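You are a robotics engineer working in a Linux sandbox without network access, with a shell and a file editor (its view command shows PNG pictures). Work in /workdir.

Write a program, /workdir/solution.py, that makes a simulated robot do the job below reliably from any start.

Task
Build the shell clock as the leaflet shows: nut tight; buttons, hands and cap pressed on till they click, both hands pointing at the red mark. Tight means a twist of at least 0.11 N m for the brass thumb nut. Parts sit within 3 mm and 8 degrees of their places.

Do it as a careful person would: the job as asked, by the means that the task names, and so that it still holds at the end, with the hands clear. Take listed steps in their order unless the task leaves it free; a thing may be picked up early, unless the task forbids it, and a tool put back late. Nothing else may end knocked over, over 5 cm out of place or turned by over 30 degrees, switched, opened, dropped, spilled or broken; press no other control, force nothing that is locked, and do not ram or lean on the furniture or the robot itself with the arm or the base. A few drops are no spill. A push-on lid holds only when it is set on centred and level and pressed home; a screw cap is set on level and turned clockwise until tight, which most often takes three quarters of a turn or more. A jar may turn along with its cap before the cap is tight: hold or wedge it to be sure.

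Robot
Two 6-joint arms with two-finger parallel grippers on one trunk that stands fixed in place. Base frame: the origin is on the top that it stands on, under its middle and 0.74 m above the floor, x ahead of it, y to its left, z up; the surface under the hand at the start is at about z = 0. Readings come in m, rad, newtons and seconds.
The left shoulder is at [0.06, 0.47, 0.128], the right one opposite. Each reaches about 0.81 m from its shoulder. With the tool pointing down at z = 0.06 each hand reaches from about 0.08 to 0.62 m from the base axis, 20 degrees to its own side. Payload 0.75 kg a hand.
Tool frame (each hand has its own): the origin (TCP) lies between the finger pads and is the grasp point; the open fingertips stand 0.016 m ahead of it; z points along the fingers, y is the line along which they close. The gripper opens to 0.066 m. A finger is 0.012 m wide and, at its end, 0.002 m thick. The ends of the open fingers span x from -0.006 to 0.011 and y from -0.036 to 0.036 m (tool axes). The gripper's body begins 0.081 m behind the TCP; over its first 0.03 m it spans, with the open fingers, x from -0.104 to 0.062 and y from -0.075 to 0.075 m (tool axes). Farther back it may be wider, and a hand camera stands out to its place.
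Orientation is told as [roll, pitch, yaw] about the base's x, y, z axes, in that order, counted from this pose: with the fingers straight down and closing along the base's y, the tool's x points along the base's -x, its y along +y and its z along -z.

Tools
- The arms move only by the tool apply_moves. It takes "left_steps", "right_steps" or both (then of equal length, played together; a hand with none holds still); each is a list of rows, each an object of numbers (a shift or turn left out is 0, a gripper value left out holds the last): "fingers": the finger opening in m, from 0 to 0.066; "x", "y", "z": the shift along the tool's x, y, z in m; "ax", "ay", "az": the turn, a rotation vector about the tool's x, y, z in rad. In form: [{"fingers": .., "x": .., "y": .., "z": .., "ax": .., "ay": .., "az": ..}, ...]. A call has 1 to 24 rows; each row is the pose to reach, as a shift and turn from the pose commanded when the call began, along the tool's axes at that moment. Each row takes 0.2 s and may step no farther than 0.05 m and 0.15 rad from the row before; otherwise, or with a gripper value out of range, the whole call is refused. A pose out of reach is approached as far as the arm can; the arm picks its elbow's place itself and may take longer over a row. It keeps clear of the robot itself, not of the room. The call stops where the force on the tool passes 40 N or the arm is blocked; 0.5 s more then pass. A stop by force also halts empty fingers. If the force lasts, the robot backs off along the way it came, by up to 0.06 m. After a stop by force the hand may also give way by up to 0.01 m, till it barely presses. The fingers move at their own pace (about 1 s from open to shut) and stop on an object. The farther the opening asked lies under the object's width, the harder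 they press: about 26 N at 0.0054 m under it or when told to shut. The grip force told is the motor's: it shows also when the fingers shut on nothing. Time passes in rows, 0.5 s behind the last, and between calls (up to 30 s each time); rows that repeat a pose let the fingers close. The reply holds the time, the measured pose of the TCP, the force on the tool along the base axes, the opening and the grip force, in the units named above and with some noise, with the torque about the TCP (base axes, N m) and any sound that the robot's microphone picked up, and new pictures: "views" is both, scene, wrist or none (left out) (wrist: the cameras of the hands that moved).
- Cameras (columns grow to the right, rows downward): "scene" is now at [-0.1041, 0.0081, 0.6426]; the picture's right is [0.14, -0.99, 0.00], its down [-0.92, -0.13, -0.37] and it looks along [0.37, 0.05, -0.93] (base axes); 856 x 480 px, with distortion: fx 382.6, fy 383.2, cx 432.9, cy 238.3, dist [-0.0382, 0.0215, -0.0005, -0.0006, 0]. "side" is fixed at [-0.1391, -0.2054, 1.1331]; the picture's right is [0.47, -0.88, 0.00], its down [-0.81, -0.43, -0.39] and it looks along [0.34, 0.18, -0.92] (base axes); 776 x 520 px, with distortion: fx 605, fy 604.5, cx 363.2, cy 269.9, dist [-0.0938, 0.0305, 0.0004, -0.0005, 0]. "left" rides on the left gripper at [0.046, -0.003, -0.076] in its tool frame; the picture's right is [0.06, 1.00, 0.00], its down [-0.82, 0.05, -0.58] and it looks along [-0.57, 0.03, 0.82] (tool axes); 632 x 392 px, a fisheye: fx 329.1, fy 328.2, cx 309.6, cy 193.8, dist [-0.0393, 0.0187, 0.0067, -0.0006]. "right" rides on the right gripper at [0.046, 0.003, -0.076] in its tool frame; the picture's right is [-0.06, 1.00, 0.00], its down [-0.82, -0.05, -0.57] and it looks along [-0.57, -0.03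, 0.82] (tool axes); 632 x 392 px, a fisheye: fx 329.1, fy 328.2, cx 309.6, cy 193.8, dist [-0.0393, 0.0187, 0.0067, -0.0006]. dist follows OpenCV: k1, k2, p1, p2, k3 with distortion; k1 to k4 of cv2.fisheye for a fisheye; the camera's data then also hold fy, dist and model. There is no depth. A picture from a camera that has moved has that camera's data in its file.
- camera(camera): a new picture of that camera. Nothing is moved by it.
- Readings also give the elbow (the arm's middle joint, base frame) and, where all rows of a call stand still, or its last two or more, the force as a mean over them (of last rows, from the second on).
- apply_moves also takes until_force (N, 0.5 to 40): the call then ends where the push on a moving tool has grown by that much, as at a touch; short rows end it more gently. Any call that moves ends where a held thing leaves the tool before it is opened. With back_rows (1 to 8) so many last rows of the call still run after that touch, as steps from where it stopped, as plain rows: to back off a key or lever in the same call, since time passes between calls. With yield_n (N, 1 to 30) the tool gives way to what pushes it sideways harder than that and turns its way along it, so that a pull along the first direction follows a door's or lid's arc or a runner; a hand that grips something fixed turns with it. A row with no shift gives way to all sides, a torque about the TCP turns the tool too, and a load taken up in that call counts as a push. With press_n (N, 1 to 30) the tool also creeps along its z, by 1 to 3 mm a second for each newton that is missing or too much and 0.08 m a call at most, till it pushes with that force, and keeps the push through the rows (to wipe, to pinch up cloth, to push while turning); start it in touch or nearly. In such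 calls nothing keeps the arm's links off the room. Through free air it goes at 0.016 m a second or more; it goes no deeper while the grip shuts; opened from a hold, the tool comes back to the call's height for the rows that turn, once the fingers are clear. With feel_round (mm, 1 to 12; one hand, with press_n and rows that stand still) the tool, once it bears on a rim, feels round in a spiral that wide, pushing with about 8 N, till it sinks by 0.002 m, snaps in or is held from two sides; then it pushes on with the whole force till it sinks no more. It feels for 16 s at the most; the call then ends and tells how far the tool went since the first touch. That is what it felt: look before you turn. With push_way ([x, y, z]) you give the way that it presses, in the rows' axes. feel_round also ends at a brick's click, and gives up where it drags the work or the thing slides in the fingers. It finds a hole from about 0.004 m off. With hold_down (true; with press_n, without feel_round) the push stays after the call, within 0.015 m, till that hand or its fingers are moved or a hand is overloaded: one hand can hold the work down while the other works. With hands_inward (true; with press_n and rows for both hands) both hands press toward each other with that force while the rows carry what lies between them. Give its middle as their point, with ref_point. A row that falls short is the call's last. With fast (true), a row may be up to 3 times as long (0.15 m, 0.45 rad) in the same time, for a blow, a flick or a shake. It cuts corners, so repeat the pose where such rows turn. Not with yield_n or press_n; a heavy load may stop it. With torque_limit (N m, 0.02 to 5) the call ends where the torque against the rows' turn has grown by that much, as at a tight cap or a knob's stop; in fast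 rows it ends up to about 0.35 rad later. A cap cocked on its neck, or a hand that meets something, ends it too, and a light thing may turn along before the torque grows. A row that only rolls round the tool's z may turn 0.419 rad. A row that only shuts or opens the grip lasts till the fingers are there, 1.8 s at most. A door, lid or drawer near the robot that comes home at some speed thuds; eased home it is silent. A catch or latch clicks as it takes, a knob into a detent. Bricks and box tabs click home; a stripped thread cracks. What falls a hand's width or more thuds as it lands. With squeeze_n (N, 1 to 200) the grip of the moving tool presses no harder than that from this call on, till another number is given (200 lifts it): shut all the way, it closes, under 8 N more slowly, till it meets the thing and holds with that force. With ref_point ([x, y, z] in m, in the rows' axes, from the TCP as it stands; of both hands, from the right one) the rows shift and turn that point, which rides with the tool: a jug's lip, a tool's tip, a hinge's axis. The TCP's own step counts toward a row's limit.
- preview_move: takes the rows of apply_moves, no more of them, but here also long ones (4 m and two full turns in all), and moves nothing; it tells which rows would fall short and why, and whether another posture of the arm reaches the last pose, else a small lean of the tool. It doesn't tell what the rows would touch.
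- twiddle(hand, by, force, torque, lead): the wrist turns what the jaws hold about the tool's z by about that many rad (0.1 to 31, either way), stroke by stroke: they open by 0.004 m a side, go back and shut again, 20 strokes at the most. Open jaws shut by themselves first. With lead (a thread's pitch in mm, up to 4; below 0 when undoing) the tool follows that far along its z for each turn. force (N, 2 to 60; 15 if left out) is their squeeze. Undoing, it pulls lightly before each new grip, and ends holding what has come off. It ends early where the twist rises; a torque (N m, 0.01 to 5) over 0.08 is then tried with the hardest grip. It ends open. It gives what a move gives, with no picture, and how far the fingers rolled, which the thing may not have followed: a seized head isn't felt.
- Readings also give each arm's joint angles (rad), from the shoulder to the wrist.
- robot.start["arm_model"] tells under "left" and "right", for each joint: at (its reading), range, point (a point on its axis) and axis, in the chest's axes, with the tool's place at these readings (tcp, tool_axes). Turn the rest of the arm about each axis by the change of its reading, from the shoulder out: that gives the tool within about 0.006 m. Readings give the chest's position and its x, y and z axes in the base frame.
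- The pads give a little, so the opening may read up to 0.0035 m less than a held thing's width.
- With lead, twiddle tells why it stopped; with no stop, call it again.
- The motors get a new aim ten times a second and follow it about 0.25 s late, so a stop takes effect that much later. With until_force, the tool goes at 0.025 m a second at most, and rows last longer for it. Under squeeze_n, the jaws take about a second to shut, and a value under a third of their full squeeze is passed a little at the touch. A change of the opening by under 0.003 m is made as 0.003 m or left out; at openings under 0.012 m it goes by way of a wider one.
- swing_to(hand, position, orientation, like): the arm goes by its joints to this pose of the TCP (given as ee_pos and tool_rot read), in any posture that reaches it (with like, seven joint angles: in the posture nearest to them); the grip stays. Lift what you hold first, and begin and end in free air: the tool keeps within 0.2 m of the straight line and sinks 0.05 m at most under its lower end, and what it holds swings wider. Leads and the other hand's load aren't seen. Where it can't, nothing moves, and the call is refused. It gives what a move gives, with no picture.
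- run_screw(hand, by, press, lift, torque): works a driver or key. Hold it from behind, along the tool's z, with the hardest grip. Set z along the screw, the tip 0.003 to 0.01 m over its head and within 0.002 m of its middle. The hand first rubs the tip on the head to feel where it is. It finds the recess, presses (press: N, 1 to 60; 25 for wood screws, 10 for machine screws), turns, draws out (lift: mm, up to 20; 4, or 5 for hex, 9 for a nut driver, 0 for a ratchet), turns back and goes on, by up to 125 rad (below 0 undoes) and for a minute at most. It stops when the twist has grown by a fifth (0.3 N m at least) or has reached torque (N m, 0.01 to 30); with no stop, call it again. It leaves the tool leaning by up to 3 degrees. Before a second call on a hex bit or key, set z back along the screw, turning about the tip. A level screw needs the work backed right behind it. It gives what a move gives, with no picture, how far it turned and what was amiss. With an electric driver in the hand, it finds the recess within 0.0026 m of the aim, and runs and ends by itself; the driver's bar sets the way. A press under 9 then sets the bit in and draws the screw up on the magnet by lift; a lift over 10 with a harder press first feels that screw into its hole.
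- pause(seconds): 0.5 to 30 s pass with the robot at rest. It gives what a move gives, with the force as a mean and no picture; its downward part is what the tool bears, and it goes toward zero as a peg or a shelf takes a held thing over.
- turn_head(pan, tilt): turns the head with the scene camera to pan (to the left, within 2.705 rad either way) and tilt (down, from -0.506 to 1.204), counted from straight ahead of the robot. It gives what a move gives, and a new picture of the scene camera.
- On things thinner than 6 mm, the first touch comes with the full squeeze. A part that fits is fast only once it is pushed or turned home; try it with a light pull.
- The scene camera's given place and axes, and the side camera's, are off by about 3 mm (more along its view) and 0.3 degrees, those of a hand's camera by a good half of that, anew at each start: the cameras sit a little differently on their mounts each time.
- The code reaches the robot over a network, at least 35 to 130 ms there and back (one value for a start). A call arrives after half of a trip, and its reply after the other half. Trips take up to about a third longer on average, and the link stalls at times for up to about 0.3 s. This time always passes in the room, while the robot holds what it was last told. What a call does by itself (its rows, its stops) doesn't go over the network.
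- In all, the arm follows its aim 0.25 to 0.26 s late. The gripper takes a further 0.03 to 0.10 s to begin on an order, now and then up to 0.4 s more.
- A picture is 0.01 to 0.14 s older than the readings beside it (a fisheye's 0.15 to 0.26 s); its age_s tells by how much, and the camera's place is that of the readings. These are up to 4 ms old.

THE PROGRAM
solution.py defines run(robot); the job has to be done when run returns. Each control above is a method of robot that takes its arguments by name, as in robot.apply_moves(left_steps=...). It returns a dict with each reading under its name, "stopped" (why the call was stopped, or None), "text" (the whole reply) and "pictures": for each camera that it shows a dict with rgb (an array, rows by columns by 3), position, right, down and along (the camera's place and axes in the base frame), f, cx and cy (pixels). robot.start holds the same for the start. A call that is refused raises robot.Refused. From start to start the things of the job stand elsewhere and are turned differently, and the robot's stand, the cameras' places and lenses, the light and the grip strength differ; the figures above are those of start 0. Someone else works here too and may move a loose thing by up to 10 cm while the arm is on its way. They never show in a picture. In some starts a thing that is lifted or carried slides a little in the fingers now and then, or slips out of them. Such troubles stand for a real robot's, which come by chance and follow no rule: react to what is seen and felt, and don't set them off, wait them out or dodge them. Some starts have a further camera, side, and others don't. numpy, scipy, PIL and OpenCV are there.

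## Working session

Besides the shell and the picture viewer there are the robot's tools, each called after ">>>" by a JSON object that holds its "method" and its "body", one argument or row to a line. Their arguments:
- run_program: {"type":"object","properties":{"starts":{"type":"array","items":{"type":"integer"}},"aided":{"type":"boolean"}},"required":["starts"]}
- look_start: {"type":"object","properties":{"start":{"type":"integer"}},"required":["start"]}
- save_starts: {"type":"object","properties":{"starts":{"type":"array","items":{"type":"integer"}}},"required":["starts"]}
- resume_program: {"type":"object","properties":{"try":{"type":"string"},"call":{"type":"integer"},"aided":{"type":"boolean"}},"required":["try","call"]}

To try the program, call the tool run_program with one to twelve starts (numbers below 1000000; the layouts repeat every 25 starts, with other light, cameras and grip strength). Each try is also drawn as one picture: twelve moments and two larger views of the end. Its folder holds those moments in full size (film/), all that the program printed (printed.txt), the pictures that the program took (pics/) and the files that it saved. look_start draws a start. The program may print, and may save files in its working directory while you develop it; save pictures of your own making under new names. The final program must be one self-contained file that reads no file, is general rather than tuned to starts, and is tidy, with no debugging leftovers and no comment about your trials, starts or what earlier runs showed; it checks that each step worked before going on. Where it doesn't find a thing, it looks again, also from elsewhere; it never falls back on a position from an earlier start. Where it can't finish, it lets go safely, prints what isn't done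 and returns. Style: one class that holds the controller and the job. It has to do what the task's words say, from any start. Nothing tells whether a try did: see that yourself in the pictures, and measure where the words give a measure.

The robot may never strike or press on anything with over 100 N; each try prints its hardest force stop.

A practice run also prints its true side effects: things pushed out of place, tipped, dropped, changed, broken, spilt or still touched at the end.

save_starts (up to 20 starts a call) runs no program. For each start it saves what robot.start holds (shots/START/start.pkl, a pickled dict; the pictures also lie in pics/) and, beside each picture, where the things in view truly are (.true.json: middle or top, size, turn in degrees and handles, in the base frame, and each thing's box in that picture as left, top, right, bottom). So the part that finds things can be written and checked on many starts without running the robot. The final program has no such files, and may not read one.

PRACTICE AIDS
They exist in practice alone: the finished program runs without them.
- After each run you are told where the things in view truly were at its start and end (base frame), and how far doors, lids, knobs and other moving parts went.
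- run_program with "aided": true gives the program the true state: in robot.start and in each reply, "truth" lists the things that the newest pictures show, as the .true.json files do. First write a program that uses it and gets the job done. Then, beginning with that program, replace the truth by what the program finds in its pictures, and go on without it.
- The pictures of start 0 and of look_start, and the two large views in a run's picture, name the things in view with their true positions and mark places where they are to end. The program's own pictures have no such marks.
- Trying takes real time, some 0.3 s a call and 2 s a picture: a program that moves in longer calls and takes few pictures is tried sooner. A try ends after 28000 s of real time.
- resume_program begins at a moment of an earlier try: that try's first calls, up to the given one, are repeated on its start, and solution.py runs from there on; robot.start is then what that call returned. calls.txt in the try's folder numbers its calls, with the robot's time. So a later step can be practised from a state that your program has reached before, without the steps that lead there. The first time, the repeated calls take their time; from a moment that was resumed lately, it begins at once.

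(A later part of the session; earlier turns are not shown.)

>>> {"method": "run_program", "body": {
  "starts": [0,2,3,6,7,11]
}}

```text
start 0: the program ran to its end; ended at 417 s after 214 calls; force stops 0; side effects: none; picture: runs/013_start0/film.png
truly, at the start (base frame, m): clock face middle [0.182, 0.026, 0.049], turned 0.0 degrees; cork washer middle [0.146, -0.206, 0.022], turned 90.0 degrees; drilled sand dollar middle [0.246, -0.206, 0.024], turned 90.0 degrees; starfish button middle [0.195, 0.343, 0.019], turned -175.0 degrees; scallop button middle [0.349, 0.351, 0.02], turned -116.0 degrees; scallop button middle [0.206, 0.174, 0.02], turned -90.0 degrees; scallop button middle [0.361, 0.174, 0.02], turned -90.0 degrees; cockle button middle [0.286, 0.174, 0.021], turned -90.0 degrees; cockle button middle [0.041, 0.238, 0.009], turned 135.0 degrees; cockle button middle [0.265, 0.3, 0.021], turned 21.0 degrees; cockle button middle [0.342, 0.247, 0.021], turned 27.0 degrees; sea glass button middle [0.031, 0.174, 0.009], turned 125.0 degrees; sea glass button middle [0.276, 0.359, 0.021], turned -16.0 degrees; sea glass button middle [0.206, 0.244, 0.021], turned -90.0 degrees; sea glass button middle [0.092, 0.354, 0.021], turned 146.0 degrees; brass thumb nut middle [0.327, -0.158, 0.016], turned 25.0 degrees
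truly, at the end (base frame, m): clock face middle [0.182, 0.026, 0.049], turned 0.0 degrees; cork washer middle [0.146, -0.206, 0.022], turned 90.0 degrees; drilled sand dollar middle [0.246, -0.206, 0.024], turned 90.0 degrees; starfish button middle [0.195, 0.343, 0.019], turned -175.0 degrees; scallop button middle [0.349, 0.351, 0.02], turned -116.0 degrees; scallop button middle [0.206, 0.174, 0.02], turned -90.0 degrees; scallop button middle [0.361, 0.174, 0.02], turned -90.0 degrees; cockle button middle [0.137, 0.103, 0.051], turned -106.0 degrees; cockle button middle [0.138, -0.051, 0.051], turned 150.0 degrees; cockle button middle [0.226, 0.104, 0.051], turned -2.0 degrees; cockle button middle [0.227, -0.05, 0.051], turned -18.0 degrees; sea glass button middle [0.259, 0.071, 0.051], turned 155.0 degrees; sea glass button middle [0.259, -0.018, 0.051], turned -76.0 degrees; sea glass button middle [0.206, 0.244, 0.021], turned -90.0 degrees; sea glass button middle [0.092, 0.354, 0.021], turned 146.0 degrees; brass thumb nut middle [0.327, -0.158, 0.016], turned 25.0 degrees
done 6 calls 214 t 416.9 cpu 23

start 2: the program ran to its end; ended at 662 s after 281 calls; force stops 0; side effects: none; picture: runs/013_start2/film.png
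truly, at the start (base frame, m): clock face middle [0.296, 0.044, 0.049], turned -90.0 degrees; cork washer middle [0.196, -0.156, 0.022], turned 90.0 degrees; drilled sand dollar middle [0.296, -0.156, 0.024], turned 90.0 degrees; starfish button middle [0.242, 0.401, 0.019], turned -126.0 degrees; scallop button middle [0.414, 0.37, 0.02], turned 141.0 degrees; scallop button middle [0.256, 0.224, 0.02], turned -90.0 degrees; scallop button middle [0.406, 0.261, 0.02], turned 172.0 degrees; cockle button middle [0.336, 0.224, 0.021], turned -90.0 degrees; cockle button middle [0.183, 0.33, 0.021], turned 163.0 degrees; cockle button middle [0.336, 0.294, 0.021], turned -90.0 degrees; cockle button middle [0.411, 0.294, 0.021], turned -90.0 degrees; sea glass button middle [0.082, 0.226, 0.009], turned -148.0 degrees; sea glass button middle [0.341, 0.41, 0.021], turned 45.0 degrees; sea glass button middle [0.258, 0.304, 0.021], turned 50.0 degrees; sea glass button middle [0.184, 0.404, 0.021], turned 92.0 degrees; brass thumb nut middle [0.365, -0.113, 0.016], turned -58.0 degrees
truly, at the end (base frame, m): clock face middle [0.236, 0.077, 0.049], turned -89.0 degrees; cork washer middle [0.223, 0.039, 0.044], turned 75.0 degrees; drilled sand dollar middle [0.236, 0.076, 0.048], turned -14.0 degrees; starfish button middle [0.242, 0.401, 0.019], turned -126.0 degrees; scallop button middle [0.414, 0.37, 0.02], turned 141.0 degrees; scallop button middle [0.256, 0.224, 0.02], turned -90.0 degrees; scallop button middle [0.406, 0.261, 0.02], turned 172.0 degrees; cockle button middle [0.336, 0.224, 0.021], turned -90.0 degrees; cockle button middle [0.183, 0.33, 0.021], turned 163.0 degrees; cockle button middle [0.336, 0.294, 0.021], turned -90.0 degrees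; cockle button middle [0.41, 0.294, 0.021], turned -90.0 degrees; sea glass button middle [0.082, 0.226, 0.009], turned -148.0 degrees; sea glass button middle [0.341, 0.41, 0.021], turned 45.0 degrees; sea glass button middle [0.258, 0.304, 0.021], turned 50.0 degrees; sea glass button middle [0.184, 0.404, 0.021], turned 92.0 degrees; brass thumb nut middle [0.236, 0.077, 0.061], turned 92.0 degrees
done 3 calls 281 t 662.1 cpu 22

start 3: the program ran to its end; ended at 340 s after 131 calls; force stops 0; side effects: clock dollar is still touched; picture: runs/013_start3/film.png
truly, at the start (base frame, m): clock face middle [0.346, -0.056, 0.049], turned -90.0 degrees; cork washer middle [0.246, -0.256, 0.022], turned 90.0 degrees; drilled sand dollar middle [0.346, -0.256, 0.024], turned 90.0 degrees; starfish button middle [0.278, 0.282, 0.019], turned 147.0 degrees; scallop button middle [0.485, 0.301, 0.02], turned -73.0 degrees; scallop button middle [0.306, 0.124, 0.02], turned -90.0 degrees; scallop button middle [0.461, 0.124, 0.02], turned -90.0 degrees; cockle button middle [0.386, 0.124, 0.021], turned -90.0 degrees; cockle button middle [0.231, 0.162, 0.021], turned -40.0 degrees; cockle button middle [0.361, 0.227, 0.021], turned -46.0 degrees; cockle button middle [0.444, 0.258, 0.021], turned -149.0 degrees; sea glass button middle [0.176, 0.072, 0.021], turned -87.0 degrees; sea glass button middle [0.386, 0.264, 0.021], turned -90.0 degrees; sea glass button middle [0.296, 0.188, 0.021], turned -69.0 degrees; sea glass button middle [0.2, 0.277, 0.021], turned -107.0 degrees; brass thumb nut middle [0.437, -0.201, 0.016], turned -73.0 degrees
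truly, at the end (base frame, m): clock face middle [0.297, -0.464, 0.2], turned 30.0 degrees; cork washer middle [0.297, -0.464, 0.195], turned -137.0 degrees; drilled sand dollar middle [0.298, -0.465, 0.205], turned -107.0 degrees; starfish button middle [0.278, 0.282, 0.019], turned 147.0 degrees; scallop button middle [0.485, 0.301, 0.02], turned -73.0 degrees; scallop button middle [0.306, 0.124, 0.02], turned -90.0 degrees; scallop button middle [0.461, 0.124, 0.02], turned -90.0 degrees; cockle button middle [0.386, 0.124, 0.021], turned -90.0 degrees; cockle button middle [0.231, 0.162, 0.021], turned -40.0 degrees; cockle button middle [0.361, 0.227, 0.021], turned -46.0 degrees; cockle button middle [0.444, 0.258, 0.021], turned -149.0 degrees; sea glass button middle [0.176, 0.072, 0.021], turned -87.0 degrees; sea glass button middle [0.386, 0.264, 0.021], turned -90.0 degrees; sea glass button middle [0.296, 0.188, 0.021], turned -69.0 degrees; sea glass button middle [0.2, 0.277, 0.021], turned -107.0 degrees; brass thumb nut middle [0.297, -0.464, 0.213], turned -39.0 degrees
done 3 calls 131 t 338.6 cpu 13

start 6: the program ran to its end; ended at 327 s after 133 calls; force stops 0; side effects: clock dollar is still touched; picture: runs/013_start6/film.png
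truly, at the start (base frame, m): clock face middle [0.346, -0.006, 0.049], turned -90.0 degrees; cork washer middle [0.246, -0.206, 0.022], turned 90.0 degrees; drilled sand dollar middle [0.346, -0.206, 0.024], turned 90.0 degrees; starfish button middle [0.272, 0.322, 0.019], turned 58.0 degrees; scallop button middle [0.499, 0.319, 0.02], turned -135.0 degrees; scallop button middle [0.306, 0.174, 0.02], turned -90.0 degrees; scallop button middle [0.451, 0.171, 0.02], turned 73.0 degrees; cockle button middle [0.398, 0.187, 0.021], turned -157.0 degrees; cockle button middle [0.209, 0.225, 0.021], turned 24.0 degrees; cockle button middle [0.366, 0.237, 0.021], turned -87.0 degrees; cockle button middle [0.425, 0.271, 0.021], turned -54.0 degrees; sea glass button middle [0.157, 0.153, 0.009], turned -58.0 degrees; sea glass button middle [0.365, 0.355, 0.021], turned -156.0 degrees; sea glass button middle [0.306, 0.244, 0.021], turned -90.0 degrees; sea glass button middle [0.215, 0.357, 0.021], turned -45.0 degrees; brass thumb nut middle [0.419, -0.145, 0.016], turned 10.0 degrees
truly, at the end (base frame, m): clock face middle [0.308, -0.472, 0.204], turned -17.0 degrees; cork washer middle [0.309, -0.471, 0.198], turned 137.0 degrees; drilled sand dollar middle [0.309, -0.472, 0.208], turned 126.0 degrees; starfish button middle [0.272, 0.322, 0.019], turned 58.0 degrees; scallop button middle [0.499, 0.319, 0.02], turned -135.0 degrees; scallop button middle [0.306, 0.174, 0.02], turned -90.0 degrees; scallop button middle [0.451, 0.171, 0.02], turned 73.0 degrees; cockle button middle [0.398, 0.187, 0.021], turned -157.0 degrees; cockle button middle [0.209, 0.225, 0.021], turned 24.0 degrees; cockle button middle [0.366, 0.237, 0.021], turned -87.0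 degrees; cockle button middle [0.425, 0.271, 0.021], turned -54.0 degrees; sea glass button middle [0.157, 0.153, 0.009], turned -58.0 degrees; sea glass button middle [0.365, 0.355, 0.021], turned -156.0 degrees; sea glass button middle [0.306, 0.244, 0.021], turned -90.0 degrees; sea glass button middle [0.215, 0.357, 0.021], turned -45.0 degrees; brass thumb nut middle [0.308, -0.472, 0.216], turned -129.0 degrees
done 3 calls 133 t 325.2 cpu 14

start 7: the program ran to its end; ended at 582 s after 297 calls; force stops 1, the hardest at 42 N; side effects: none; picture: runs/013_start7/film.png
truly, at the start (base frame, m): clock face middle [0.296, -0.006, 0.049], turned -90.0 degrees; cork washer middle [0.196, -0.206, 0.022], turned 90.0 degrees; drilled sand dollar middle [0.296, -0.206, 0.024], turned 90.0 degrees; starfish button middle [0.215, 0.327, 0.019], turned -65.0 degrees; scallop button middle [0.411, 0.36, 0.02], turned 128.0 degrees; scallop button middle [0.26, 0.202, 0.02], turned 164.0 degrees; scallop button middle [0.396, 0.2, 0.02], turned 98.0 degrees; cockle button middle [0.336, 0.174, 0.021], turned -90.0 degrees; cockle button middle [0.118, 0.257, 0.017], turned 158.0 degrees; cockle button middle [0.336, 0.244, 0.021], turned -90.0 degrees; cockle button middle [0.453, 0.251, 0.021], turned -92.0 degrees; sea glass button middle [0.139, 0.196, 0.021], turned 44.0 degrees; sea glass button middle [0.31, 0.351, 0.021], turned 30.0 degrees; sea glass button middle [0.256, 0.244, 0.021], turned -90.0 degrees; sea glass button middle [0.144, 0.356, 0.021], turned 149.0 degrees; brass thumb nut middle [0.397, -0.137, 0.016], turned -179.0 degrees
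truly, at the end (base frame, m): clock face middle [0.295, -0.005, 0.049], turned -90.0 degrees; cork washer middle [0.196, -0.206, 0.022], turned 90.0 degrees; drilled sand dollar middle [0.296, -0.206, 0.024], turned 90.0 degrees; starfish button middle [0.215, 0.327, 0.019], turned -65.0 degrees; scallop button middle [0.411, 0.36, 0.02], turned 128.0 degrees; scallop button middle [0.26, 0.202, 0.02], turned 164.0 degrees; scallop button middle [0.396, 0.2, 0.02], turned 98.0 degrees; cockle button middle [0.372, -0.05, 0.051], turned -105.0 degrees; cockle button middle [0.373, 0.039, 0.051], turned -108.0 degrees; cockle button middle [0.218, -0.05, 0.051], turned -120.0 degrees; cockle button middle [0.218, 0.039, 0.051], turned -178.0 degrees; sea glass button middle [0.139, 0.196, 0.021], turned 44.0 degrees; sea glass button middle [0.34, -0.082, 0.051], turned 105.0 degrees; sea glass button middle [0.256, 0.244, 0.021], turned -90.0 degrees; sea glass button middle [0.251, -0.082, 0.051], turned 135.0 degrees; brass thumb nut middle [0.397, -0.137, 0.016], turned -179.0 degrees
done 6 calls 297 t 581.6 cpu 49

start 11: the program ran to its end; ended at 241 s after 142 calls; force stops 0; side effects: none; picture: runs/013_start11/film.png
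truly, at the start (base frame, m): clock face middle [0.296, 0.044, 0.049], turned -90.0 degrees; cork washer middle [0.196, -0.156, 0.022], turned 90.0 degrees; drilled sand dollar middle [0.296, -0.156, 0.024], turned 90.0 degrees; starfish button middle [0.217, 0.402, 0.019], turned -176.0 degrees; scallop button middle [0.354, 0.385, 0.02], turned 10.0 degrees; scallop button middle [0.256, 0.224, 0.02], turned -90.0 degrees; scallop button middle [0.423, 0.245, 0.02], turned -168.0 degrees; cockle button middle [0.336, 0.224, 0.021], turned -90.0 degrees; cockle button middle [0.104, 0.305, 0.009], turned 140.0 degrees; cockle button middle [0.311, 0.291, 0.021], turned -179.0 degrees; cockle button middle [0.411, 0.294, 0.021], turned -90.0 degrees; sea glass button middle [0.115, 0.237, 0.015], turned -1.0 degrees; sea glass button middle [0.277, 0.363, 0.021], turned 131.0 degrees; sea glass button middle [0.256, 0.294, 0.021], turned -90.0 degrees; sea glass button middle [0.181, 0.364, 0.021], turned -90.0 degrees; brass thumb nut middle [0.358, -0.135, 0.016], turned 117.0 degrees
truly, at the end (base frame, m): clock face middle [0.296, 0.044, 0.049], turned -90.0 degrees; cork washer middle [0.196, -0.156, 0.022], turned 90.0 degrees; drilled sand dollar middle [0.296, -0.156, 0.024], turned 90.0 degrees; starfish button middle [0.217, 0.402, 0.019], turned -176.0 degrees; scallop button middle [0.354, 0.385, 0.02], turned 10.0 degrees; scallop button middle [0.256, 0.224, 0.02], turned -90.0 degrees; scallop button middle [0.423, 0.245, 0.02], turned -168.0 degrees; cockle button middle [0.219, 0.0, 0.051], turned -122.0 degrees; cockle button middle [0.373, 0.089, 0.051], turned 94.0 degrees; cockle button middle [0.219, 0.089, 0.051], turned 150.0 degrees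; cockle button middle [0.373, 0.0, 0.051], turned -108.0 degrees; sea glass button middle [0.115, 0.237, 0.015], turned -1.0 degrees; sea glass button middle [0.277, 0.363, 0.021], turned 131.0 degrees; sea glass button middle [0.256, 0.294, 0.021], turned -90.0 degrees; sea glass button middle [0.181, 0.364, 0.021], turned -90.0 degrees; brass thumb nut middle [0.358, -0.135, 0.016], turned 117.0 degrees
d.try_step(step) for _ in range(5)): d.done.append(step)
           ~~~~~~~~~~^^^^^^
  File "/workdir/dev/wrap.py", line 95, in _try
    def _try(s,step): s._step=step; return _ts(s,step)
                                           ~~~^^^^^^^^
  File "/workdir/dev/wrap.py", line 76, in try_step
    s.snap(step[0]+str(step[1] or '')); r=super().try_step(step); s.pr('STEP',step,r); return r
                                          ~~~~~~~~~~~~~~~~^^^^^^
  File "/workdir/dev/clock.py", line 1368, in try_step
    if not self.pick(route):
           ~~~~~~~~~^^^^^^^
  File "/workdir/dev/wrap.py", line 81, in m
    try: r=getattr(ClockBuilder,name)(s,*a,**k)
           ~~~~~~~~~~~~~~~~~~~~~~~~~~^^^^^^^^^^
  File "/workdir/dev/clock.py", line 1158, in pick
    self.align(arm, raised(route.tool, 0.009), 0.0015)
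    ~~~~~~~~~~^^^^^^^^^^^^^^^^^^^^^^^^^^^^^^^^^^^^^^^^
  File "/workdir/dev/wrap.py", line 67, in align
    n=s.n; s.stack.append('align'); m=super().align(arm,pose,*a,**k); s.stack.pop()
                                      ~~~~~~~~~~~~~^^^^^^^^^^^^^^^^^
  File "/workdir/dev/clock.py", line 823, in align
    if inverse(arm, pose, self.true_angles(arm)) is None or not self.descend(arm, pose):
                                                                ~~~~~~~~~~~~^^^^^^^^^^^
  File "/workdir/dev/wrap.py", line 81, in m
    try: r=getattr(ClockBuilder,name)(s,*a,**k)
           ~~~~~~~~~~~~~~~~~~~~~~~~~~^^^^^^^^^^
  File "/workdir/dev/clock.py", line 808, in descend
    return self.move(arm, descent[:1] + shake + descent)
           ~~~~~~~~~^^^^^^^^^^^^^^^^^^^^^^^^^^^^^^^^^^^^
  File "/workdir/dev/wrap.py", line 62, in move
    r=super().move(arm,aims,fingers,**k)
  File "/workdir/dev/clock.py", line 731, in move
    self.anchor(arm)
    ~~~~~~~~~~~^^^^^
  File "/workdir/dev/clock.py", line 744, in anchor
    self.call('swing_to', hand=arm.name, like=list(readings[arm.name + '_joint angles']), **pose)
    ~~~~~~~~~^^^^^^^^^^^^^^^^^^^^^^^^^^^^^^^^^^^^^^^^^^^^^^^^^^^^^^^^^^^^^^^^^^^^^^^^^^^^^^^^^^^^
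  File "/workdir/dev/wrap.py", line 34, in call
    o=super().call(control,**k); s.n+=1
  File "/workdir/dev/clock.py", line 677, in call
    reply = getattr(self.robot, control)(**arguments)
    return self._answer()
           ~~~~~~~~~~~~^^
Refused: it found no way there; nothing moved
done 4 calls 141 t 240.5 cpu 16
```

```bash
cd /workdir; ls; cat solution.py; wc -l src/*.py dev/*.py
```

```text
__pycache__
dev
montage.py
pics
runs
shots
solution.py
src
start0
view
import sys; sys.path.insert(0,'/workdir/dev')
from wrap import *
START=int(os.getcwd().split('start')[-1])
class D(Dev):
    def tighten(s,arm,goal):
        s.snap('tighten'); s.stack.append('tighten')
        for k in range(10):
            o=s.call('twiddle',hand=arm.name,by=6.3,force=15,torque=0.15,lead=1.0)
            s.pr('tw',s.st(arm),o['stopped'])
            v=s.view_of(arm); s.disturb_face(.003); s.sight_face(arm,v)
            s.fit(v,partial(part_outline,'nut'),inv(v.pose)@raised(s.seat(s._step),.003),spread_of(.001,.001,.004,.02,.02,.01))
            if o['stopped']: break
        s.anchor(arm); arm.held=None; s.rise(arm,.05); s.sits(arm,s._step); s.stack.pop()
        return True
def run(robot):
    d=D(robot)
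    def job():
        for arm in d.arms: d.anchor(arm)
        d.call('turn_head', pan=0.0, tilt=1.15)
        for step in (STEPS[12:] if START in(2,3,5,6,10) else STEPS[4:10]):
            if any(d.try_step(step) for _ in range(5)): d.done.append(step)
            elif not step[1]: break
        for arm in d.arms: d.park(arm)
    guarded(d,job)
    88 src/a_head.py
   107 src/b_geom.py
   258 src/c_vision.py
   142 src/d_top.py
   362 src/e_ctrl.py
   183 src/f_plan.py
   259 src/g_job.py
    11 dev/a1.py
    40 dev/base.py
     3 dev/build.py
    21 dev/c1.py
    26 dev/c2.py
    27 dev/c3.py
    14 dev/c4.py
    32 dev/cam.py
  1399 dev/clock.py
    33 dev/e1.py
    18 dev/e2.py
     9 dev/ed.py
    21 dev/f1.py
    35 dev/f2.py
    12 dev/f3.py
    26 dev/f4.py
    20 dev/f5.py
    88 dev/fit0.py
    55 dev/h2.py
    19 dev/k1.py
    23 dev/kin.py
     7 dev/ld.py
    12 dev/m1.py
    17 dev/m2.py
    22 dev/m3.py
    12 dev/m4.py
    17 dev/m5.py
    19 dev/m6.py
    43 dev/ov.py
    12 dev/p1.py
    17 dev/pic.py
    16 dev/r1.py
    30 dev/s1.py
    17 dev/sm.py
    19 dev/t1.py
    10 dev/t2.py
    11 dev/t3.py
    17 dev/v1.py
    11 dev/v2.py
    41 dev/v3.py
   100 dev/wrap.py
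  3781 total
```

```bash
cd /workdir; cat src/a_head.py src/b_geom.py src/c_vision.py
```

```text
"""Build the shell clock of the leaflet with a two-armed robot.

The head camera finds the mat, the clock face and the loose parts. The hand cameras fit
outline models to them, to the held part and to the fingers, and a Kalman filter learns
the arms' joint offsets from every sight of the face. Each part is picked with the tool
leaning only as far as the reach demands, and is passed over the table to the other arm
where one arm cannot do both ends.
"""
from collections import namedtuple
from functools import partial
from itertools import product
from types import SimpleNamespace

import cv2
import numpy as np
from numpy.linalg import inv, norm
from scipy import ndimage
from scipy.optimize import linear_sum_assignment

# ---------------------------------------------------------------- the kit (metres)

MAT_TOP = 0.012
FACE_TOP = 0.042
FACE_RADIUS = 0.1148
FACE_THICKNESS = 0.010
PEG_CIRCLE = 0.089
PEG_RADIUS = 0.0029
PEG_HEIGHT = 0.0065
SPINDLE_HEIGHT = 0.045
LEAFLET_WIDTH = 0.42
LEAFLET_GAP = 0.012
LEAFLET_LEAN = 0.48

# wall: height of the side that is gripped; tips: how far above the foot the fingers end;
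# ledge: height above the face of the tightest step that the hole has to pass;
# seat: height above the face when mounted; colour: as a multiple of the mat's.
Kind = namedtuple('Kind', 'radius wall bevel height hole blade stand tips ledge seat colour')
KINDS = {kind: Kind(*np.array(sizes) / 1000, colour) for kind, sizes, colour in (
    ('starfish', (16, 10, 1, 13, 0, 0, 0, 2.5, 6.5, 0), (1.90, 1.15, 0.55)),
    ('scallop', (16, 10, 1, 16, 0, 0, 0, 2.5, 6.5, 0), (1.90, 1.25, 1.28)),
    ('cockle', (16, 10, 1, 18, 0, 0, 0, 2.5, 6.5, 0), (1.95, 1.82, 1.70)),
    ('sea glass', (16, 10, 1, 17, 0, 0, 0, 2.5, 6.5, 0), (0.55, 1.05, 0.95)),
    ('washer', (13.7, 4, 0, 4, 4.8, 0, 8, -1, 18.5, 0), (1.55, 1.15, 0.78)),
    ('sand dollar', (27, 4, 0, 7, 4.5, 0, 8, -1, 18.5, 4), (1.90, 1.82, 1.70)),
    ('nut', (12.2, 8, 0, 8, 4, 0, 0, 2, 28, 11), (1.75, 1.50, 0.80)),
    ('hour hand', (8, 7, 0, 7, 3.2, 45, 0, 1.5, 28, 21), (0.40, 0.50, 0.95)),
    ('minute hand', (8, 7, 0, 7, 2.2, 67, 0, 1.5, 37, 29), (1.65, 0.70, 0.60)),
    ('cap', (7, 8, 0, 13, 0, 0, 0, 2, 45, 37), (1.90, 1.82, 1.75)),
)}
# The blades' half widths along their length.
BLADES = {'hour hand': ((0.011, 0.0037), (0.0305, 0.0063), (0.045, 0.0008)),
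          'minute hand': ((0.011, 0.003), (0.0455, 0.0045), (0.067, 0.0007))}
BUTTONS = ('starfish', 'scallop', 'cockle', 'sea glass')

# The leaflet's steps: a part and the hour of its peg, or None for the spindle.
STEPS = (
    [('starfish', 12)]
    + [('scallop', hour) for hour in (3, 6, 9)]
    + [('cockle', hour) for hour in (1, 5, 7, 11)]
    + [('sea glass', hour) for hour in (2, 4, 8, 10)]
    + [(kind, None) for kind in ('washer', 'sand dollar', 'nut', 'hour hand', 'minute hand', 'cap')]
)

# ---------------------------------------------------------------- the robot

JOINTS = [0, 1, 3, 4, 5, 6]
STIFFNESS = np.array([100, 270, 300, 52, 82, 15.0])         # N m per rad
SHAKE = np.array([5.5, 15, -11, 13, 3, 7]) / 1000           # rad that free a joint's friction
SAG = np.array([0, 0.04, 0.04, 0, 0, 0])                    # rad per metre of lever
ELBOW_OFFSET = 0.196                                        # the elbow's reading with the arm straight
FULL_OPENING = 0.066
PAD = np.array([0.0033, 0, 0.016])                          # middle of the fingertips' edge
# A finger's silhouette as its camera sees it, y counted outward from the pad.
FINGER = np.array([[20.3, 18.4, -35.6], [8.3, 2.5, 16], [8.7, -0.2, 16], [-1.3, -0.2, 16],
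                   [-3.5, -0.2, 3.6], [-6.4, -0.2, -13.7], [-13.2, -0.2, -54]]) / 1000

PARK = (0.30, 0.47, 0.22)
CRUISE = 0.135                                              # height of the TCP between places
MAST = (-0.01, 0, 0.05, 0.6)                                # upright cylinders: x, y, radius, top
EASY_TILTS = np.radians([0, 5, 10, 15, 20])
HARD_TILTS = np.radians([25, 30, 35])
ALL_TURNS = range(0, 360, 15)                               # degrees about a round part's axis
NARROW_TURNS = [turn + half for turn in range(-30, 31, 10) for half in (0, 180)]
FINGER_ROOM = 0.006                                         # between an open finger and the part
RUN_UP = 0.022                                              # length of a repeatable descent
TOUCH = 6.5                                                 # newtons read when the tool bears lightly
LOOK = 0.035                                                # height of the first look over a goal


# ---------------------------------------------------------------- geometry

def frame(position=(0, 0, 0), turn=(0, 0, 0)):
    """The 4 x 4 pose with this position and rotation vector."""
    pose = np.eye(4)
    pose[:3, :3] = cv2.Rodrigues(np.array(turn, float))[0]
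    pose[:3, 3] = position
    return pose


def frame_of_axes(position, axes):
    """The pose whose x, y and z axes are nearest to the three given ones."""
    left, _, right = np.linalg.svd(np.array(axes, float).T)
    pose = frame(position)
    pose[:3, :3] = left @ right
    return pose


def twist(pose):
    """Position and rotation vector of a pose, as six numbers."""
    turn = pose[:3, :3]
    axis = np.array([turn[2, 1] - turn[1, 2], turn[0, 2] - turn[2, 0], turn[1, 0] - turn[0, 1]])
    angle = np.arctan2(norm(axis), np.trace(turn) - 1)
    return np.r_[pose[:3, 3], axis * angle / max(norm(axis), 1e-12)]


def apply(pose, points):
    return np.asarray(points, float) @ pose[:3, :3].T + pose[:3, 3]


def level(x, y, z, heading=0.0):
    return frame((x, y, z), (0, 0, heading))


def raised(pose, height):
    return frame((0, 0, height)) @ pose


def heading_of(vector):
    return np.arctan2(vector[1], vector[0])


def slant_of(pose):
    """The angle between a pose's z axis and the vertical."""
    return np.arccos(np.clip(pose[2, 2], -1, 1))


def wrap(angle):
    return (angle + np.pi) % (2 * np.pi) - np.pi


def spread_of(*deviations):
    return np.diag(np.square(np.hstack(deviations)))


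DOWN = np.diag([-1.0, 1, -1, 1])


def tool_frame(position, rotation):
    """The pose that a reading's position and [roll, pitch, yaw] tell."""
    roll, pitch, yaw = rotation
    return frame(position, (0, 0, yaw)) @ frame(turn=(0, pitch, 0)) @ frame(turn=(roll, 0, 0)) @ DOWN


def grasp(kind, tilt, tips):
    """The tool's pose in a part's frame, leaning along its x, the lower corner of the tips so high."""
    middle = max(KINDS[kind].wall / 2, tips + 0.002)
    overlap = (middle - tips - 0.005 * abs(np.sin(tilt))) / np.cos(tilt)
    return frame((0, 0, middle), (0, -tilt, 0)) @ DOWN @ frame(np.array([0, 0, overlap]) - PAD)


def forward(chain, angles):
    """The tool's pose and Jacobian at these joint angles."""
    pose, axes, points = np.eye(4), [], []
    for axis, point, angle in zip(chain.axes, chain.points, angles - chain.angles):
        axes.append(pose[:3, :3] @ axis)
        points.append(apply(pose, point))
        joint = frame(turn=axis * angle)
        joint[:3, 3] = point - joint[:3, :3] @ point
        pose = pose @ joint
    pose = pose @ chain.tool
    return pose, np.vstack([np.cross(axes, pose[:3, 3] - np.array(points)).T, np.array(axes).T])


def inverse(chain, pose, angles=None):
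    """Joint angles for a pose, near the given ones or else with the elbow up; None if there are none."""
    if angles is None:
        wrist = apply(pose, (0, 0, -chain.hand_length)) - chain.shoulder
        if norm(wrist) > chain.length - 0.001:
            return None
        bearing = heading_of(wrist)
        bend = 2 * np.arccos(norm(wrist) / chain.length)
        shoulder = np.pi / 2 - np.arctan2(wrist[2], norm(wrist[:2])) - bend / 2 + ELBOW_OFFSET
        roll = wrap(heading_of([pose[1, 1], -pose[0, 1]]) - bearing)
        sense = np.sign(chain.axes[0, 2])
        angles = [sense * bearing, shoulder, bend + ELBOW_OFFSET, 0, np.pi - shoulder - bend, -sense * roll]
    angles = np.array(angles, float)
    for _ in range(25):
        reached, jacobian = forward(chain, angles)
        miss = np.r_[pose[:3, 3] - reached[:3, 3], twist(pose @ inv(reached))[3:]]
        if norm(miss) < 1e-6:
            return angles
        step = np.linalg.solve(jacobian.T @ jacobian + 1e-6 * np.eye(6), jacobian.T @ miss)
        angles += step / max(1, 2 * np.abs(step).max())
    return None


# ---------------------------------------------------------------- outlines
# An outline is an array of points on a thing's visible edges, each with the edge's direction.

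def circle_edge(x, y, z, radius, count):
    angle = np.arange(count) * 2 * np.pi / count
    cos, sin = np.cos(angle), np.sin(angle)
    return np.c_[x + radius * cos, y + radius * sin, z + 0 * cos, -sin, cos, 0 * cos]


def straight_edges(corners, spacing):
    edges = []
    for start, end in zip(corners[:-1], corners[1:]):
        count = max(1, int(norm(end - start) / spacing))
        edges += [np.r_[start + (end - start) * (i + 0.5) / count, end - start] for i in range(count)]
    return np.array(edges)


def cylinder_edge(eye, x, y, foot, top, radius, count):
    """The silhouette of an upright cylinder: near side of the foot, far side of the top, flanks."""
    edge = circle_edge(x, y, top, radius, count)
    toward = eye[:2] - (x, y)
    edge[(edge[:, :2] - (x, y)) @ toward > radius ** 2, 2] = foot
    if norm(toward) * (top - foot) > 0.003 * abs(eye[2] - foot) and norm(toward) > 1.5 * radius:
        for side in (-1, 1):
            angle = heading_of(toward) + side * np.arccos(radius / norm(toward))
            flank = np.array([[x + radius * np.cos(angle), y + radius * np.sin(angle), z] for z in (foot, top)])
            edge = np.vstack([edge, straight_edges(flank, 0.002)])
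    return edge


def part_outline(kind, eye):
    """A part's silhouette, the near rim of its top, its hole and its blade."""
    part = KINDS[kind]
    rim = circle_edge(0, 0, part.wall - part.bevel, part.radius, 40)
    edges = [cylinder_edge(eye, 0, 0, part.bevel, part.wall - part.bevel, part.radius, 56),
             rim[(rim[:, :2] @ eye[:2] / part.radius - part.radius) * part.wall > 0.0008 * eye[2]]]
    if part.hole:
        edges.append(circle_edge(0, 0, part.height, part.hole, 16))
    for side in (-1, 1) if part.blade else ():
        corners = np.array([(along, side * half_width, 0.001) for along, half_width in BLADES[kind]])
        edges.append(straight_edges(corners, 0.002))
    return np.vstack(edges)


def peg_place(hour):
    """A peg's x and y in the face's frame, whose x points at the red mark."""
    return PEG_CIRCLE * np.cos(hour * np.pi / 6), -PEG_CIRCLE * np.sin(hour * np.pi / 6)


def face_outline(done, eye):
    """The rim, the pegs and the spindle, with the parts that are on them."""
    edges = [cylinder_edge(eye, 0, 0, -FACE_THICKNESS, 0, FACE_RADIUS, 180)]
    taken = {hour: kind for kind, hour in done}
    for hour in range(1, 13):
        if hour in taken:
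            button = KINDS[taken[hour]]
            edges.append(cylinder_edge(eye, *peg_place(hour), button.bevel, button.wall - button.bevel, button.radius, 24))
        else:
            edges.append(cylinder_edge(eye, *peg_place(hour), 0, PEG_HEIGHT, PEG_RADIUS, 12))
    return np.vstack(edges)


def finger_corners(opening, side):
    return (FINGER + (0, opening / 2, 0)) * (1, side, 1)


def finger_outline(opening):
    return np.vstack([straight_edges(finger_corners(opening, side), 0.0015) for side in (-1, 1)])


# ---------------------------------------------------------------- pictures

def project(lens, points):
    """The pixels of points that are given in the camera's frame."""
    x, y, z = np.moveaxis(points, -1, 0)
    k = lens['dist']
    if lens['model'] == 'fisheye':
        radius = np.hypot(x, y) + 1e-12
        angle = np.minimum(np.arctan2(radius, z), 1.5)
        scale = angle * np.polyval([k[3], k[2], k[1], k[0], 1], angle ** 2) / radius
        x, y = x * scale, y * scale
    else:
        x, y = x / np.maximum(z, 1e-3), y / np.maximum(z, 1e-3)
        square = np.minimum(x * x + y * y, 4)
        scale = np.polyval([k[4], k[1], k[0], 1], square)
        x, y = (x * scale + 2 * k[2] * x * y + k[3] * (square + 2 * x * x),
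                y * scale + k[2] * (square + 2 * y * y) + 2 * k[3] * x * y)
    return np.stack([x * lens['f'] + lens['cx'], y * lens['fy'] + lens['cy']], -1)


def camera_frame(picture):
    return frame_of_axes(picture['position'], [picture[axis] for axis in ('right', 'down', 'along')])


def sample(image, pixels):
    """The image's values at an array of pixels; zero outside it."""
    flat = np.float32(pixels).reshape(-1, pixels.shape[-2], 2)
    values = cv2.remap(image, flat, None, cv2.INTER_LINEAR)
    return values.reshape(pixels.shape[:-1] + image.shape[2:])


def lab_of(rgb):
    return cv2.cvtColor(np.float32(np.clip(rgb, 0, 255)) / 255, cv2.COLOR_RGB2Lab) * np.float32([1, 1.3, 1.3])


def gradients(rgb):
    lab = cv2.GaussianBlur(lab_of(rgb), (0, 0), 0.8)
    return [cv2.Sobel(lab, cv2.CV_32F, dx, 1 - dx, ksize=3, scale=1 / 8) for dx in (1, 0)]


def edge_maps(slopes, count, full):
    """For so many directions, how clearly (0 to 1) an edge runs across each at every pixel."""
    across, down = slopes
    xx, xy, yy = (across * across).sum(2), (across * down).sum(2), (down * down).sum(2)
    total = xx + yy + 1e-6
    strength = np.minimum(np.sqrt(total) / full, 1)
    angles = np.arange(count) * np.pi / count
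    return np.float32([strength * ((xx * c * c + 2 * xy * c * s + yy * s * s) / total) ** 2
                       for c, s in zip(np.cos(angles), np.sin(angles))])


def make_view(picture, pose, clear):
    """A picture made ready for fitting: its camera's pose, and the pixels that nothing hides."""
    slopes = gradients(picture['rgb'])
    coarse = np.array([cv2.GaussianBlur(cv2.dilate(edges, np.ones((3, 3))), (0, 0), 1.5)
                       for edges in edge_maps(slopes, 8, 4)])
    return SimpleNamespace(lens=picture, rgb=picture['rgb'], pose=pose, clear=clear, slopes=slopes, coarse=coarse)


def sight_lines(view, outline, pose):
    """The outline's visible pixels, their normals, and how they move as the pose takes a small step."""
    edge = outline(inv(pose)[:3, 3])
    pixels = project(view.lens, apply(pose, edge[:, :3]))
    seen = sample(view.clear, pixels) > 0.99 if len(edge) else []
    edge, pixels = edge[seen], pixels[seen]
    steps = [edge[:, 3:]] + list(np.eye(3)) + [np.cross(axis, edge[:, :3]) for axis in np.eye(3)]
    moves = [(project(view.lens, apply(pose, edge[:, :3] + 1e-6 * step)) - pixels) / 1e-6 for step in steps]
    normals = moves[0][:, ::-1] * (1, -1) / (norm(moves[0], axis=1, keepdims=True) + 1e-9)
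    return pixels, normals, np.stack(moves[1:], -1)


def nearest_edges(view, pixels, normals, reach):
    """For each pixel, how far along its normal the likeliest edge lies, and how far to trust it."""
    offsets = np.arange(-reach, reach + 0.01, 0.5)
    line = pixels[:, None] + normals[:, None] * offsets[:, None]
    slope = sum(sample(view.slopes[i], line) * normals[:, i, None, None] for i in (0, 1))
    strength = norm(slope, axis=2) * (sample(view.clear, line) > 0.99)
    before, at, after = strength[:, :-2], strength[:, 1:-1], strength[:, 2:]
    peaks = (at >= before) & (at > after) & (before > 0) & (after > 0)
    merit = peaks * (np.minimum(at, 8) + 0.1 * at) * np.exp(-0.85 * (offsets[1:-1] / reach) ** 2)
    rows, best = np.arange(len(pixels)), merit.argmax(1)
    before, at, after = before[rows, best], at[rows, best], after[rows, best]
    shift = 0.25 * (before - after) / np.minimum(before - 2 * at + after, -1e-6)
    return offsets[best + 1] + np.clip(shift, -0.5, 0.5), np.clip((at - 1) / 2, 0, 1) * peaks[rows, best]


def refine(view, outline, expected, spread, step, reaches):
    """Pull an outline onto the picture's edges, starting one step from its expected pose."""
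    prior = inv(spread)
    for reach in reaches:
        pixels, normals, moves = sight_lines(view, outline, expected @ frame(step[:3], step[3:]))
        if len(pixels) < 12:
            return SimpleNamespace(score=0, merit=-np.inf)
        offsets, trust = nearest_edges(view, pixels, normals, reach)
        slopes = np.einsum('ni,nij->nj', normals, moves)
        misses = offsets
        for _ in range(4):
            weights = 2 * trust / (1 + (4 * misses / reach) ** 2)
            information = slopes.T @ (slopes * weights[:, None]) + prior
            change = np.linalg.solve(information, slopes.T @ (weights * offsets) - prior @ step)
            misses = offsets - slopes @ change
        step = step + change
    matches = np.sum(trust * np.exp(-misses ** 2 / 2))
    return SimpleNamespace(pose=expected @ frame(step[:3], step[3:]), step=step, spread=inv(information),
                           score=matches / max(len(pixels), 24), count=len(pixels),
                           merit=matches - 0.4 * len(pixels) - 0.3 * step @ prior @ step)


def fit(view, outline, expected, spread):
    """The pose, in the camera's frame, at which an outline lies best on the picture's edges.

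    The spread is the covariance of a step, in the thing's own frame, from the expected pose.
    The result's score is the share of the visible outline that found an edge.
    """
    pixels, normals, moves = sight_lines(view, outline, expected)
    if len(pixels) < 12:
        return SimpleNamespace(score=0, merit=-np.inf)
    steps = 1.3 * np.random.default_rng(0).normal(size=(3000, 6)) @ np.linalg.cholesky(spread).T
    every = 1 + len(pixels) // 120
    shifts = np.einsum('nij,kj->kni', moves[::every], steps)
    places = np.clip(np.int32(np.rint(pixels[::every] + shifts)), 0, np.array(view.clear.shape[::-1]) - 1)
    columns, rows = places[..., 0], places[..., 1]
    directions = np.int32(np.rint(heading_of(normals[::every].T) * 8 / np.pi)) % 8
    merits = (view.coarse[directions, rows, columns] * view.clear[rows, columns]).mean(1)
    starts = [np.zeros(6)]
    for _ in range(5):
        best = merits.argmax()
        starts.append(steps[best])
        merits[norm(shifts - shifts[best], axis=2).mean(1) < 4] = -1
    fits = [refine(view, outline, expected, spread, start, (8, 6, 4, 3, 3)) for start in starts]
    return max(fits, key=lambda found: found.merit)


def finger_mask(lens, mount, opening):
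    """One where a hand camera looks past its fingers, zero elsewhere."""
    height, width = lens['rgb'].shape[:2]
    columns, rows = np.meshgrid(np.arange(width) - lens['cx'], np.arange(height) - lens['cy'])
    clear = np.float32(np.hypot(columns, rows) < 1.04 * lens['f'])
    for side, border in ((-1, 0), (1, width)):
        corners = finger_corners(opening, side)
        edge = project(lens, apply(inv(mount), straight_edges(corners, 0.001)[:, :3]))
        shape = np.vstack([[[border, edge[0, 1] - 6]], edge, [[edge[-1, 0], height], [border, height]]])
        cv2.fillPoly(clear, [np.int32(np.rint(shape))], 0)
    return cv2.erode(clear, np.ones((7, 7)), borderValue=0)



def without(view, points):
    """The view with the hull of some points, given in the camera's frame, hidden."""
    hidden = np.zeros(view.clear.shape, np.uint8)
    cv2.fillConvexPoly(hidden, cv2.convexHull(np.int32(np.rint(project(view.lens, points)))), 1)
    return SimpleNamespace(**{**vars(view), 'clear': view.clear * (1 - cv2.dilate(hidden, np.ones((9, 9))))})


def fit_loose(view, kind, place, floors, leaning, shift):
    """Fit a part that lies about so far from a pose, level on one of some floors or perhaps leaning.

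    Returns its pose in the base frame, or None. How high a part lies is known better from
    its floor than from its size in the picture.
    """
    part, outline, eye = KINDS[kind], partial(part_outline, kind), view.pose[:3, 3]
    middle, fits = frame((0, 0, part.wall / 2)), []

    def height_at(lean):
        return part.radius * np.sin(lean) + part.wall / 2 * abs(np.cos(lean))

    def attempt(floor, lean, way, tilt):
        pose = level(*place[:2, 3], floor + height_at(lean), heading_of(place[:3, 0]))
        pose = pose @ frame(turn=(lean * np.cos(way), lean * np.sin(way), 0)) @ inv(middle)
        spread = spread_of(shift, shift, 0.0012 + 0.01 * lean, tilt, tilt, 20 * shift)
        found = fit(view, outline, inv(view.pose) @ pose, spread)
        found.merit, found.floor = found.merit - 6 * (lean > 0), floor
        fits.append(found)

    for floor in floors:
        attempt(floor, 0, 0, 0.02)
    if leaning and max(found.score for found in fits) < 0.85:
        for lean, way in product((0.3, 0.65), np.arange(8) * np.pi / 4):
            attempt(min(floors), lean, way, 0.1)
    best = max(fits, key=lambda found: found.merit)
    if best.score < (0.6 if best.floor else 0.4):
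        return None
    pose = view.pose @ best.pose @ middle
    height = best.floor + height_at(slant_of(pose))
    height = np.clip(pose[2, 3], height - 0.001, height + 0.0015 + 0.015 * slant_of(pose))
    pose[:3, 3] = eye + (pose[:3, 3] - eye) * (eye[2] - height) / (eye[2] - pose[2, 3])
    return pose @ inv(middle)
```

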